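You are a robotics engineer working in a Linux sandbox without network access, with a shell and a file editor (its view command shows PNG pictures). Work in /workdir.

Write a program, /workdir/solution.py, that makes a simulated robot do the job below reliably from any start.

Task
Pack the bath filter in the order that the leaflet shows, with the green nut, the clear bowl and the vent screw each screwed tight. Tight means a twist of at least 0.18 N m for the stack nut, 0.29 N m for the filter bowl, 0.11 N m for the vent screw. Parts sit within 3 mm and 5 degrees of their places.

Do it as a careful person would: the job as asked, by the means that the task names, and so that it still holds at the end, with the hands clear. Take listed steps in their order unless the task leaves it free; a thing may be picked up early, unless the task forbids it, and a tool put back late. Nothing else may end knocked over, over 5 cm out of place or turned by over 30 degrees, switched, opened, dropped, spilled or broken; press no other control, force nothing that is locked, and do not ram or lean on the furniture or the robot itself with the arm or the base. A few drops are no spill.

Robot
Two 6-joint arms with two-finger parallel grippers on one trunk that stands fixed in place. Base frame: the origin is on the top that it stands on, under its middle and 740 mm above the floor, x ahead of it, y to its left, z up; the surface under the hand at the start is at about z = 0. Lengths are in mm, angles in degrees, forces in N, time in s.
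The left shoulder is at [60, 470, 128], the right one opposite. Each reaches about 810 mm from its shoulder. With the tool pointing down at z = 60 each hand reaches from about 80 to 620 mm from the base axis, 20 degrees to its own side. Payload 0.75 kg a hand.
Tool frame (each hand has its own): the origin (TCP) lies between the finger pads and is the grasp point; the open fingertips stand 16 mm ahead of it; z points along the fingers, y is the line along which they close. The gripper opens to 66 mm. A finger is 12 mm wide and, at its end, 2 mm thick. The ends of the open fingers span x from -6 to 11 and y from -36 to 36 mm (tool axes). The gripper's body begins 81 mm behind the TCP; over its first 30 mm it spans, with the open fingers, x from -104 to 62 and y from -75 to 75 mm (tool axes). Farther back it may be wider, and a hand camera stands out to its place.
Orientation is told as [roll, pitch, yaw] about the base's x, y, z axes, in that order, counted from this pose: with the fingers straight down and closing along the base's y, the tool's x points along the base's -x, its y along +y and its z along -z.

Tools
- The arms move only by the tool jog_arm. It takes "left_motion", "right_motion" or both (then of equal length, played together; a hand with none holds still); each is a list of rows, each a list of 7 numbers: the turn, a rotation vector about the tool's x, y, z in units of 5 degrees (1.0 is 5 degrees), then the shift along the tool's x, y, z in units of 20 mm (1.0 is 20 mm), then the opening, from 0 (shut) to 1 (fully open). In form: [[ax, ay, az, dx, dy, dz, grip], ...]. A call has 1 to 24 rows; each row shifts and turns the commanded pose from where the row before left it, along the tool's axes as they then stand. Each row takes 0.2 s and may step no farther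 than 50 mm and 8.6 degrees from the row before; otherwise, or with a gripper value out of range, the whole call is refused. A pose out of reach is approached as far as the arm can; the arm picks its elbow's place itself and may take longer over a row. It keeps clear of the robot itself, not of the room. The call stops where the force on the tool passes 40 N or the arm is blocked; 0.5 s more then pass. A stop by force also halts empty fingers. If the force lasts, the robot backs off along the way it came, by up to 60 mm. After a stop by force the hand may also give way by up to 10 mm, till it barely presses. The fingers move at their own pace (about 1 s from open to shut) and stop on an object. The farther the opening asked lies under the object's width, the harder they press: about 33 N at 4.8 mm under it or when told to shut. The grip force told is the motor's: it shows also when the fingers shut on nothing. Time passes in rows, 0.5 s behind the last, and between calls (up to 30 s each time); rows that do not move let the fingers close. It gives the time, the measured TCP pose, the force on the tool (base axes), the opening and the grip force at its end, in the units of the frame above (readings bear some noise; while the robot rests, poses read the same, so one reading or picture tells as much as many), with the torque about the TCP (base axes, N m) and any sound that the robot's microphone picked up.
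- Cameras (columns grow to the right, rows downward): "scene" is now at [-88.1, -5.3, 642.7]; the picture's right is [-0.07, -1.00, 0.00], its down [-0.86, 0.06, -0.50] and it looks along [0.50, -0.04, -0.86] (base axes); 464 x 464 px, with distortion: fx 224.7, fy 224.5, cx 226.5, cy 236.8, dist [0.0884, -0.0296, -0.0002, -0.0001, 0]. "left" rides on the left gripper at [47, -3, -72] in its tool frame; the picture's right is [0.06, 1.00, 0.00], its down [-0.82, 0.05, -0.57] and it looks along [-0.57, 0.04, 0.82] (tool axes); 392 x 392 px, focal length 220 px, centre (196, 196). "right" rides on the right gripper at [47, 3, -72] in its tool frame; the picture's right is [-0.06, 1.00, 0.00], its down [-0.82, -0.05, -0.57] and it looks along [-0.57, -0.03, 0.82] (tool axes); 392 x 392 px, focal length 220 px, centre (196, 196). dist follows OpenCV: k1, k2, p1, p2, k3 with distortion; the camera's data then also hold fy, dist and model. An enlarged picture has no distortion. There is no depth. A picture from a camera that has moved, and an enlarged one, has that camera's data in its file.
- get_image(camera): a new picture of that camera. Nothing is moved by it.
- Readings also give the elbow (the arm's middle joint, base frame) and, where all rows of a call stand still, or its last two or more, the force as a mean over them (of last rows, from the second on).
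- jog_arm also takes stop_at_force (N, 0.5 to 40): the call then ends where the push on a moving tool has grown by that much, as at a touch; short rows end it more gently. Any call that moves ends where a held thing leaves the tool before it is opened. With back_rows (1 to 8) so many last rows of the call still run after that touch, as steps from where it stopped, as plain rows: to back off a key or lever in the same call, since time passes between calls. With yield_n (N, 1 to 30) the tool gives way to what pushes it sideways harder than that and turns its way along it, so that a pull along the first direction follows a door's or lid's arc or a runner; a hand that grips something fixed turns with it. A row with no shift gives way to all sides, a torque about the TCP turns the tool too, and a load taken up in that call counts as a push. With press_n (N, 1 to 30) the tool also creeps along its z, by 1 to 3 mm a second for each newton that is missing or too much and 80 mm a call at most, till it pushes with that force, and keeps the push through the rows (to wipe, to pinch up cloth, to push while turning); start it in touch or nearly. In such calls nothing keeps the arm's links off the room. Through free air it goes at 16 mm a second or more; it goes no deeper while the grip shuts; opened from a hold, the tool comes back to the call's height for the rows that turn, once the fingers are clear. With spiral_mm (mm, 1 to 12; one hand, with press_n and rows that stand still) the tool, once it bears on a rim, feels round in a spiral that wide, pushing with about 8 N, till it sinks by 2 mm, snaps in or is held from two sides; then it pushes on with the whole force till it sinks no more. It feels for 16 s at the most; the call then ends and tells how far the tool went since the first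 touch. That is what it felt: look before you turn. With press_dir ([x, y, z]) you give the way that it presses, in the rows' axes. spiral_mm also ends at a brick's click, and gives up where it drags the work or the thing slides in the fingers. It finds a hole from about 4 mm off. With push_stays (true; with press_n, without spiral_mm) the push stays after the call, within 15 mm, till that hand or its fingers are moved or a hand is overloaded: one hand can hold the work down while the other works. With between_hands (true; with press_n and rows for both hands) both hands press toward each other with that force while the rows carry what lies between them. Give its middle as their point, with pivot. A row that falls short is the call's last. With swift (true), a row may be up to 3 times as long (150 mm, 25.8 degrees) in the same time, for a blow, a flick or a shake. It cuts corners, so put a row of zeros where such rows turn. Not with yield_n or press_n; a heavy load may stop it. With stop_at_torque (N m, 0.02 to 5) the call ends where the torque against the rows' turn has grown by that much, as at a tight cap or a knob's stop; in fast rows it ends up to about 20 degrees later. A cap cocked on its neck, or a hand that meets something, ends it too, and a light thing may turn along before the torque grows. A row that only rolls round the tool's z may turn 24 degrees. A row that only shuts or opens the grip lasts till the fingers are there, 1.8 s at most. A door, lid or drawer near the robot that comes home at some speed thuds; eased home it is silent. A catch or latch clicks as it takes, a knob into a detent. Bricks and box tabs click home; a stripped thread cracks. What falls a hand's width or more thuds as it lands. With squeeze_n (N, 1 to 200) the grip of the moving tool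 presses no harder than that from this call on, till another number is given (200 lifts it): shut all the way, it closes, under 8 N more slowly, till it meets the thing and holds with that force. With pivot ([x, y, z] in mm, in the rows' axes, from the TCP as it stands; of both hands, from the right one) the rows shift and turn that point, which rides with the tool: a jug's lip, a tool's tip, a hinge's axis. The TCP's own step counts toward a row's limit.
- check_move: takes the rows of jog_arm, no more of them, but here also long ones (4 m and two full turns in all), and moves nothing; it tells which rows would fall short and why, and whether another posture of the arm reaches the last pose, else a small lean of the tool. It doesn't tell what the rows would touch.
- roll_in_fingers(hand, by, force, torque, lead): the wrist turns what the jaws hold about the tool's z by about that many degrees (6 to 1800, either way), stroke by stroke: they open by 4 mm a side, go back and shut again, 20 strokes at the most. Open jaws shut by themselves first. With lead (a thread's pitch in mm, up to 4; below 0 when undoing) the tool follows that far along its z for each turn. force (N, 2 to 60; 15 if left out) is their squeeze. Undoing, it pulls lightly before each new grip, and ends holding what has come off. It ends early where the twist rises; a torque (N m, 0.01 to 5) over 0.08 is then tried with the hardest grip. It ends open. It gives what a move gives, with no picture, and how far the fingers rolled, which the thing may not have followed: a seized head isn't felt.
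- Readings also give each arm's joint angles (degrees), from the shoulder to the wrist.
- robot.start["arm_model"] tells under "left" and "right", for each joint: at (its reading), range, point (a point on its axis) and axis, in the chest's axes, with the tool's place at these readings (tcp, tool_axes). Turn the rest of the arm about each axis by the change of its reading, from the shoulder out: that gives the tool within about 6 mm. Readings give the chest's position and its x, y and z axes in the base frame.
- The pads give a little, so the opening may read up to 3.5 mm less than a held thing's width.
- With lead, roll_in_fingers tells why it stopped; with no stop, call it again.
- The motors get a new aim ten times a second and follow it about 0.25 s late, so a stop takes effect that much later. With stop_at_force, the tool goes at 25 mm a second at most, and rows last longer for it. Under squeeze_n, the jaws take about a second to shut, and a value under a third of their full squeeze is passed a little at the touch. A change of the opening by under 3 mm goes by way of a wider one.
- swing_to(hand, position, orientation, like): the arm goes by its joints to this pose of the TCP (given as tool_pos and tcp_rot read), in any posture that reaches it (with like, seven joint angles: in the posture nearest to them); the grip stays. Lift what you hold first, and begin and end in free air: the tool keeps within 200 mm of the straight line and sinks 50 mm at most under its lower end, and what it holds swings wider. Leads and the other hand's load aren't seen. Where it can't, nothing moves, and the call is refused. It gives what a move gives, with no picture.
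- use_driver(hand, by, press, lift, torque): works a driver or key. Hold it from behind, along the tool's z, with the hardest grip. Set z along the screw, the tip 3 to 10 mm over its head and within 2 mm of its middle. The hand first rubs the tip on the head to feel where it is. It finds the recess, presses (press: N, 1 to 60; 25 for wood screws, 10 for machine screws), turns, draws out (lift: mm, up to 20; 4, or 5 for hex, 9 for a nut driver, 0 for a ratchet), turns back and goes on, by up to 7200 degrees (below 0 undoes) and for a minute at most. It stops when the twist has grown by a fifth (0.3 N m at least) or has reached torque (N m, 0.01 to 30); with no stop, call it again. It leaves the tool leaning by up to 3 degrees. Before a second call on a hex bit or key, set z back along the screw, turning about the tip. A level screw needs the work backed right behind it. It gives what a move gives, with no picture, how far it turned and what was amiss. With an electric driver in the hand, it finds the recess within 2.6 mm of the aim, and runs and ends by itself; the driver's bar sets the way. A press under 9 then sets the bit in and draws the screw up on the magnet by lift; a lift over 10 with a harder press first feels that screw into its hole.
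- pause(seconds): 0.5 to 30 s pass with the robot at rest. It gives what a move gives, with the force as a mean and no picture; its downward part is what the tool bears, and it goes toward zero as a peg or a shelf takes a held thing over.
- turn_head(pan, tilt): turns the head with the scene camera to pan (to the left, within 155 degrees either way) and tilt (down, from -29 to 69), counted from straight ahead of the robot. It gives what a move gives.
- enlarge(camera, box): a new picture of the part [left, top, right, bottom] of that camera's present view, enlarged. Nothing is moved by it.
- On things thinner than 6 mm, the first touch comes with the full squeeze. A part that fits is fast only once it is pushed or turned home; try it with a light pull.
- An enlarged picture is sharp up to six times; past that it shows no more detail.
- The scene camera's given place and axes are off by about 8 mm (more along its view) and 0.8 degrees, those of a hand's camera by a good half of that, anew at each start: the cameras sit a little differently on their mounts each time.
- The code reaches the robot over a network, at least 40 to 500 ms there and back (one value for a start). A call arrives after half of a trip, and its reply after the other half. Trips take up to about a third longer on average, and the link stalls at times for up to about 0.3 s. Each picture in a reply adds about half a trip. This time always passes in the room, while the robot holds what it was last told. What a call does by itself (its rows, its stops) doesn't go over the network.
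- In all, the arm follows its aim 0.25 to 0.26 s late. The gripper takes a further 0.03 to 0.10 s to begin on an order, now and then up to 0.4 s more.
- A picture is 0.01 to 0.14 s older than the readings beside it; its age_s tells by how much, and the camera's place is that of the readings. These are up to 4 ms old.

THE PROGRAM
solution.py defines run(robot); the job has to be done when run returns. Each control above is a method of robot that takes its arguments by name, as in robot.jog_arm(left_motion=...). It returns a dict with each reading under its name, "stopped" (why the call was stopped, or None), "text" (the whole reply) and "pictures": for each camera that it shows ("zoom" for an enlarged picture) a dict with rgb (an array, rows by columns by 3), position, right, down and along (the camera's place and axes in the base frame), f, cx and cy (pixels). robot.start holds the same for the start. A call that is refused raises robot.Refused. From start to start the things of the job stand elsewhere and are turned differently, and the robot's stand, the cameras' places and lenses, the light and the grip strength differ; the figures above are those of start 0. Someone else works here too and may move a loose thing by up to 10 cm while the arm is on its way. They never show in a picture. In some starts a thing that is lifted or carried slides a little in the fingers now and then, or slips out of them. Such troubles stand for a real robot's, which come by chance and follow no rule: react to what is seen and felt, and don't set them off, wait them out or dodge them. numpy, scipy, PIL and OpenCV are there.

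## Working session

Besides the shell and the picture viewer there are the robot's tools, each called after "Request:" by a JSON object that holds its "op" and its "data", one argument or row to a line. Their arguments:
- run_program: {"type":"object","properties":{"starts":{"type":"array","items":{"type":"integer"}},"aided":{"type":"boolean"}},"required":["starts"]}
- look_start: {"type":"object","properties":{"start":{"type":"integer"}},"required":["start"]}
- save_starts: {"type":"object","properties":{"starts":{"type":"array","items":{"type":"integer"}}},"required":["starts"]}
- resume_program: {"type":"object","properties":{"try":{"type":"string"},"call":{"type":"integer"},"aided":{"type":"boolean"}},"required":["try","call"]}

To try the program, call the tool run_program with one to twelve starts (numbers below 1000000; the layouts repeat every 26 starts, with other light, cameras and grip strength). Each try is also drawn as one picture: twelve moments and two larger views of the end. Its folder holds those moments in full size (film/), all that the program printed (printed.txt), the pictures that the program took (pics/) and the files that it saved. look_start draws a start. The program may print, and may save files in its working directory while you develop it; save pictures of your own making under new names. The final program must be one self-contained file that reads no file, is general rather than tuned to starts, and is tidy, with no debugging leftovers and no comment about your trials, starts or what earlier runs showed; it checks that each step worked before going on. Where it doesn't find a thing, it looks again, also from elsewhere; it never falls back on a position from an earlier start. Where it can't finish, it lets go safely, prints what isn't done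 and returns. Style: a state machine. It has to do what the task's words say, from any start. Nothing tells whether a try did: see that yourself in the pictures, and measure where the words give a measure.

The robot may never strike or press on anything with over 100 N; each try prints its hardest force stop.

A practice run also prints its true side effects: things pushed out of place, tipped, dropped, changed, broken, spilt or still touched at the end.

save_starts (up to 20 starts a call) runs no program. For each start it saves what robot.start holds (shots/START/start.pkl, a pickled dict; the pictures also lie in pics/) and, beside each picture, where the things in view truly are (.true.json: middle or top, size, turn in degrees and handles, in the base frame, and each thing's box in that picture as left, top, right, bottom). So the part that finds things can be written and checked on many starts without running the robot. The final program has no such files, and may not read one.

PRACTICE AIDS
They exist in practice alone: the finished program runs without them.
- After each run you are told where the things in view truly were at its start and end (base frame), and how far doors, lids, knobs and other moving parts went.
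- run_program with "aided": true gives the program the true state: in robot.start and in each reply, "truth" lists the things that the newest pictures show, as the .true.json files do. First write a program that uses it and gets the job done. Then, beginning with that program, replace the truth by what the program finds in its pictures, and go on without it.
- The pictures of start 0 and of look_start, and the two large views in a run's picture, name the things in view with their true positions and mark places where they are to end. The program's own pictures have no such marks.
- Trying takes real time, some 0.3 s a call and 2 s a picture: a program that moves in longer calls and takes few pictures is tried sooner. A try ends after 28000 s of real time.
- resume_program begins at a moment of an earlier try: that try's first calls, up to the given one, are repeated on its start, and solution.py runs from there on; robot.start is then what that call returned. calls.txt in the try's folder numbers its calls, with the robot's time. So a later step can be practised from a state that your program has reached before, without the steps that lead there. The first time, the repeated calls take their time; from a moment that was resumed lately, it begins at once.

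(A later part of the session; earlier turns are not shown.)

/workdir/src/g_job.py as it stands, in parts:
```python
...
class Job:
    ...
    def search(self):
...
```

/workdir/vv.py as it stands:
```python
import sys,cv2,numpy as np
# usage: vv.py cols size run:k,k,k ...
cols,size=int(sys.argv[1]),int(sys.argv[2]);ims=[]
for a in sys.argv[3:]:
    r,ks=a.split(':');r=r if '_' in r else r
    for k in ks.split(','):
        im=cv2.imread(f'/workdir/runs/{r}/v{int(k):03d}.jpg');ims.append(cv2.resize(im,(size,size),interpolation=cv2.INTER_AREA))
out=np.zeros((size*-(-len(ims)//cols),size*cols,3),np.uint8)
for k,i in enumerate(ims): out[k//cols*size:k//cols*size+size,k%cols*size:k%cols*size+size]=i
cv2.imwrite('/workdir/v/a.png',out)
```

```bash
cd /workdir && grep -H " look " runs/0{20,21}_*/log.txt | python3 -c "
import sys,re
for l in sys.stdin:
    m=re.search(r'look \(\[([^\]]*)\]',l)
    if not m: print(l[:200].strip()); continue
    v=[float(x) for x in m.group(1).split()]
    if max(abs(v[0]),abs(v[1]))>4 or '() [v' not in l: print(l[:220].strip())
"; grep -H " held " runs/021_*/log.txt | awk '{$1="";$2="";print}' | cut -c1-70 | paste - - | head -30; nproc
```

```text
runs/020_start0/log.txt: 170    0.0 look ([ 13.66 -13.98  -0.3 ], 1.00, 1.00) () [v21]
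runs/020_start0/log.txt: 183    0.0 look ([ 9.51 13.3   7.48], 1.00, 0.85) () [v24]
runs/020_start0/log.txt: 185    0.0 look ([-4.09 -5.08  5.9 ], 1.00, 0.88) () [v25]
runs/020_start0/log.txt: 198    0.0 look ([-15.16 -12.61   0.18], 0.94, 1.00) () [v27]
runs/020_start1/log.txt:  61    0.0 look ([ 7.91 -0.34 -3.75], 1.00, 0.04) () [v3]
runs/020_start4/log.txt:  51    0.0 look ([-0.67 -0.74 -0.76], 1.00, 0.85) ((carbon pad, [439.01  11.45   4.  ])) [v1]
runs/020_start4/log.txt:  75    0.0 look None ((grid disc, [270.23 139.89   4.  ])) [v6]
runs/020_start4/log.txt:  77    0.0 look ([ 0.25 -2.13 -2.23], 1.00, 0.98) ((carbon pad, [177.01 145.76   4.  ])) [v7]
runs/020_start4/log.txt: 102    0.0 look ([  4.56 -13.47   3.93], 1.00, 0.92) () [v12]
runs/020_start4/log.txt: 118    0.0 look ([-4.64 13.5  -1.66], 1.00, 0.96) () [v15]
runs/020_start6/log.txt: 123    0.0 look ([  4.26 -13.28   4.88], 1.00, 0.90) () [v13]
runs/020_start6/log.txt: 138    0.0 look ([-13.02  -0.53   4.57], 1.00, 0.88) () [v16]
runs/020_start6/log.txt: 153    0.0 look ([-11.72  -1.49   1.73], 1.00, 0.90) () [v19]
runs/020_start6/log.txt: 174    0.0 look ([-13.76   3.2  -11.42], 0.58, 0.93) () [v24]
runs/021_start6/log.txt: 260    0.0 look None () [v46]
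  0.0 held 56.10 ([-1.44 -0.2 1.39], 0.46, 1.00, 0.91)	  0.0 held 37.80 ([ 4.49 -0.02 -0.34], 0.62, 1.00, 0.87)
  0.0 held 39.20 ([ 0.02 -0.08 0.16], 0.50, 1.00, 0.95)	  0.0 held 37.80 ([ 3.19 -0.18 -0.34], 0.50, 1.00, 0.87)
  0.0 held 40.70 ([0.37 0.05 0.09], 0.36, 1.00, 0.96)	  0.0 held 37.80 ([ 1.65 -0.13 -0.21], 0.85, 1.00, 0.90)
  0.0 held 56.20 ([-0.62 -0.45 2.6 ], 1.31, 1.00, 0.87)	  0.0 held 40.70 ([ 1.11 -0.52 -0.53], 0.39, 1.00, 0.87)
  0.0 held 40.30 ([ 1.04 -0.46 0.7 ], 0.62, 1.00, 0.97)	  0.0 held 37.80 ([ 1.6 -0.61 -0.7 ], 0.53, 1.00, 0.79)
  0.0 held 38.20 ([ 2.04 -0.44 -0.54], 0.38, 1.00, 0.91)	  0.0 held 37.80 ([-0.08 -0.54 0.38], 0.21, 1.00, 0.86)
  0.0 held 40.70 ([ 2.99 -0.28 -0.83], 0.54, 1.00, 1.00)	  0.0 held 39.60 ([ 0.31 -0.38 -0.7 ], 0.39, 1.00, 0.93)
  0.0 held 39.60 ([ 2.13 -0.19 -0.05], 0.65, 1.00, 0.88)	  0.0 held 39.20 ([ 0.77 -0.67 -0.08], 0.46, 1.00, 0.86)
  0.0 held 40.70 ([-0.53 -0.27 -0.09], 0.70, 1.00, 0.98)	  0.0 held 40.70 ([ 0.42 -0.28 -0.71], 1.05, 1.00, 0.71)
  0.0 held 24.80 ([ 2.34 -0.35 -2.78], 3.35, 1.00, 0.50)	  0.0 held 55.00 ([1.16 0.31 2.15], 0.98, 1.00, 0.87)
  0.0 held 37.90 ([ 2.27 0.4 -1.77], 2.62, 1.00, 0.91)	  0.0 held 40.60 ([ 0.59 0.34 -1.37], 0.21, 1.00, 0.97)
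  0.0 held 37.90 ([0.68 0.41 1.75], 0.42, 1.00, 0.89)	  0.0 held 37.80 ([ 5.24 0.34 -0.57], 1.12, 1.00, 0.87)
  0.0 held 37.80 ([ 7. 0.2 -1.21], 0.79, 1.00, 0.91)	  0.0 held 39.40 ([-1.27 -0.47 0.75], 0.20, 1.00, 0.94)
  0.0 held 37.80 ([ 4.87 -0.47 -3.91], 0.28, 1.00, 0.86)	  0.0 held 38.20 ([ 3.86 -0.09 -0.17], 0.29, 1.00, 0.96)
  0.0 held 37.80 ([ 3.76 0.24 -0.2 ], 0.19, 1.00, 0.91)	  0.0 held 38.70 ([-0.13 -0.3 0.98], 0.21, 1.00, 0.89)
  0.0 held 37.80 ([ 2.46 -0.56 -1.25], 0.11, 1.00, 0.66)	  0.0 held 55.50 ([-1.13 -0.1 3.03], 0.58, 1.00, 0.82)
  0.0 held 37.80 ([ 0.38 -0.19 0.46], 0.21, 1.00, 0.88)	  0.0 held 37.80 ([ 0.32 -0.14 0.84], 0.26, 1.00, 0.90)
  0.0 held 38.00 ([ 0.64 -0.2 -0.2 ], 0.36, 1.00, 0.91)	  0.0 held 37.80 ([ 1.04 0.58 -0.9 ], 0.88, 1.00, 0.91)
  0.0 held 38.00 ([1.43 0.06 0.02], 0.64, 1.00, 0.94)	  0.0 held 40.80 ([-0.11 -0.16 0.84], 0.12, 1.00, 0.95)
  0.0 held 40.80 ([ 0.77 -0.14 0.43], 0.18, 1.00, 0.96)	  0.0 held 39.20 ([-1.38 0.48 0.64], 0.56, 1.00, 0.96)
  0.0 held 38.00 ([ 5.67 0.17 -0.41], 0.62, 1.00, 0.94)	  0.0 held 38.00 ([1.2 0.7 1.12], 0.57, 1.00, 0.90)
  0.0 held 38.00 ([ 0.74 0.63 -0.11], 0.26, 1.00, 0.83)	  0.0 held 26.50 ([ 1.72 0.11 -1.17], 3.00, 1.00, 0.49)
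2
```

```bash
cd /workdir && sed -n 3,24p runs/020_start1/log.txt | cut -c1-170; python3 vv.py 3 400 020_start1:1,2,3
```

```text
  51   88.2 == choose 0
  51   88.2 choose seal ring right [423.11   0.74  13.8 ] 7.50 82.36 False
  51   88.2 == approach 0
  53    0.0 look ([-1.13 -0.23 -1.97], 1.00, 0.95) () [v1]
  53    0.0 == grasp 0
  55    0.0 rod ([ 0.07  1.47 -2.24], 1.00, 0.89) [v2]
  55    0.0   sink [-1.76 -1.01 -6.43]
  56  107.3   sink [-0.15  0.02 -0.57]
  56  107.3   centre [-0.15  0.02 -0.57]
  57  108.8 shut 4.30 [ 0.33 -0.29 -1.6 ]
  57  108.8 == back_off 0
  59  111.5 == choose 0
  59  111.5 choose seal ring right [421.2   -1.93  13.8 ] 7.50 82.34 False
  59  111.5 == approach 0
  61    0.0 look ([ 7.91 -0.34 -3.75], 1.00, 0.04) () [v3]
  61    0.0 == search 0
  70    0.0 search ((grid, [ 388. -270.]), (grid, [282.  21.]), (grid, [195.  89.]), (grid, [362.  90.]), (grid, [488. 128.]), (felt, [129. -92.]), (felt, [ 210. -401.]),
  70    0.0 == choose 0
  70    0.0 == search 0
  78    0.0 search ((grid, [ 388. -270.]), (grid, [282.  21.]), (grid, [195.  89.]), (grid, [362.  90.]), (grid, [488. 128.]), (felt, [129. -92.]), (felt, [ 210. -401.]),
  78    0.0 == choose 0
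  78    0.0 == search 0
```

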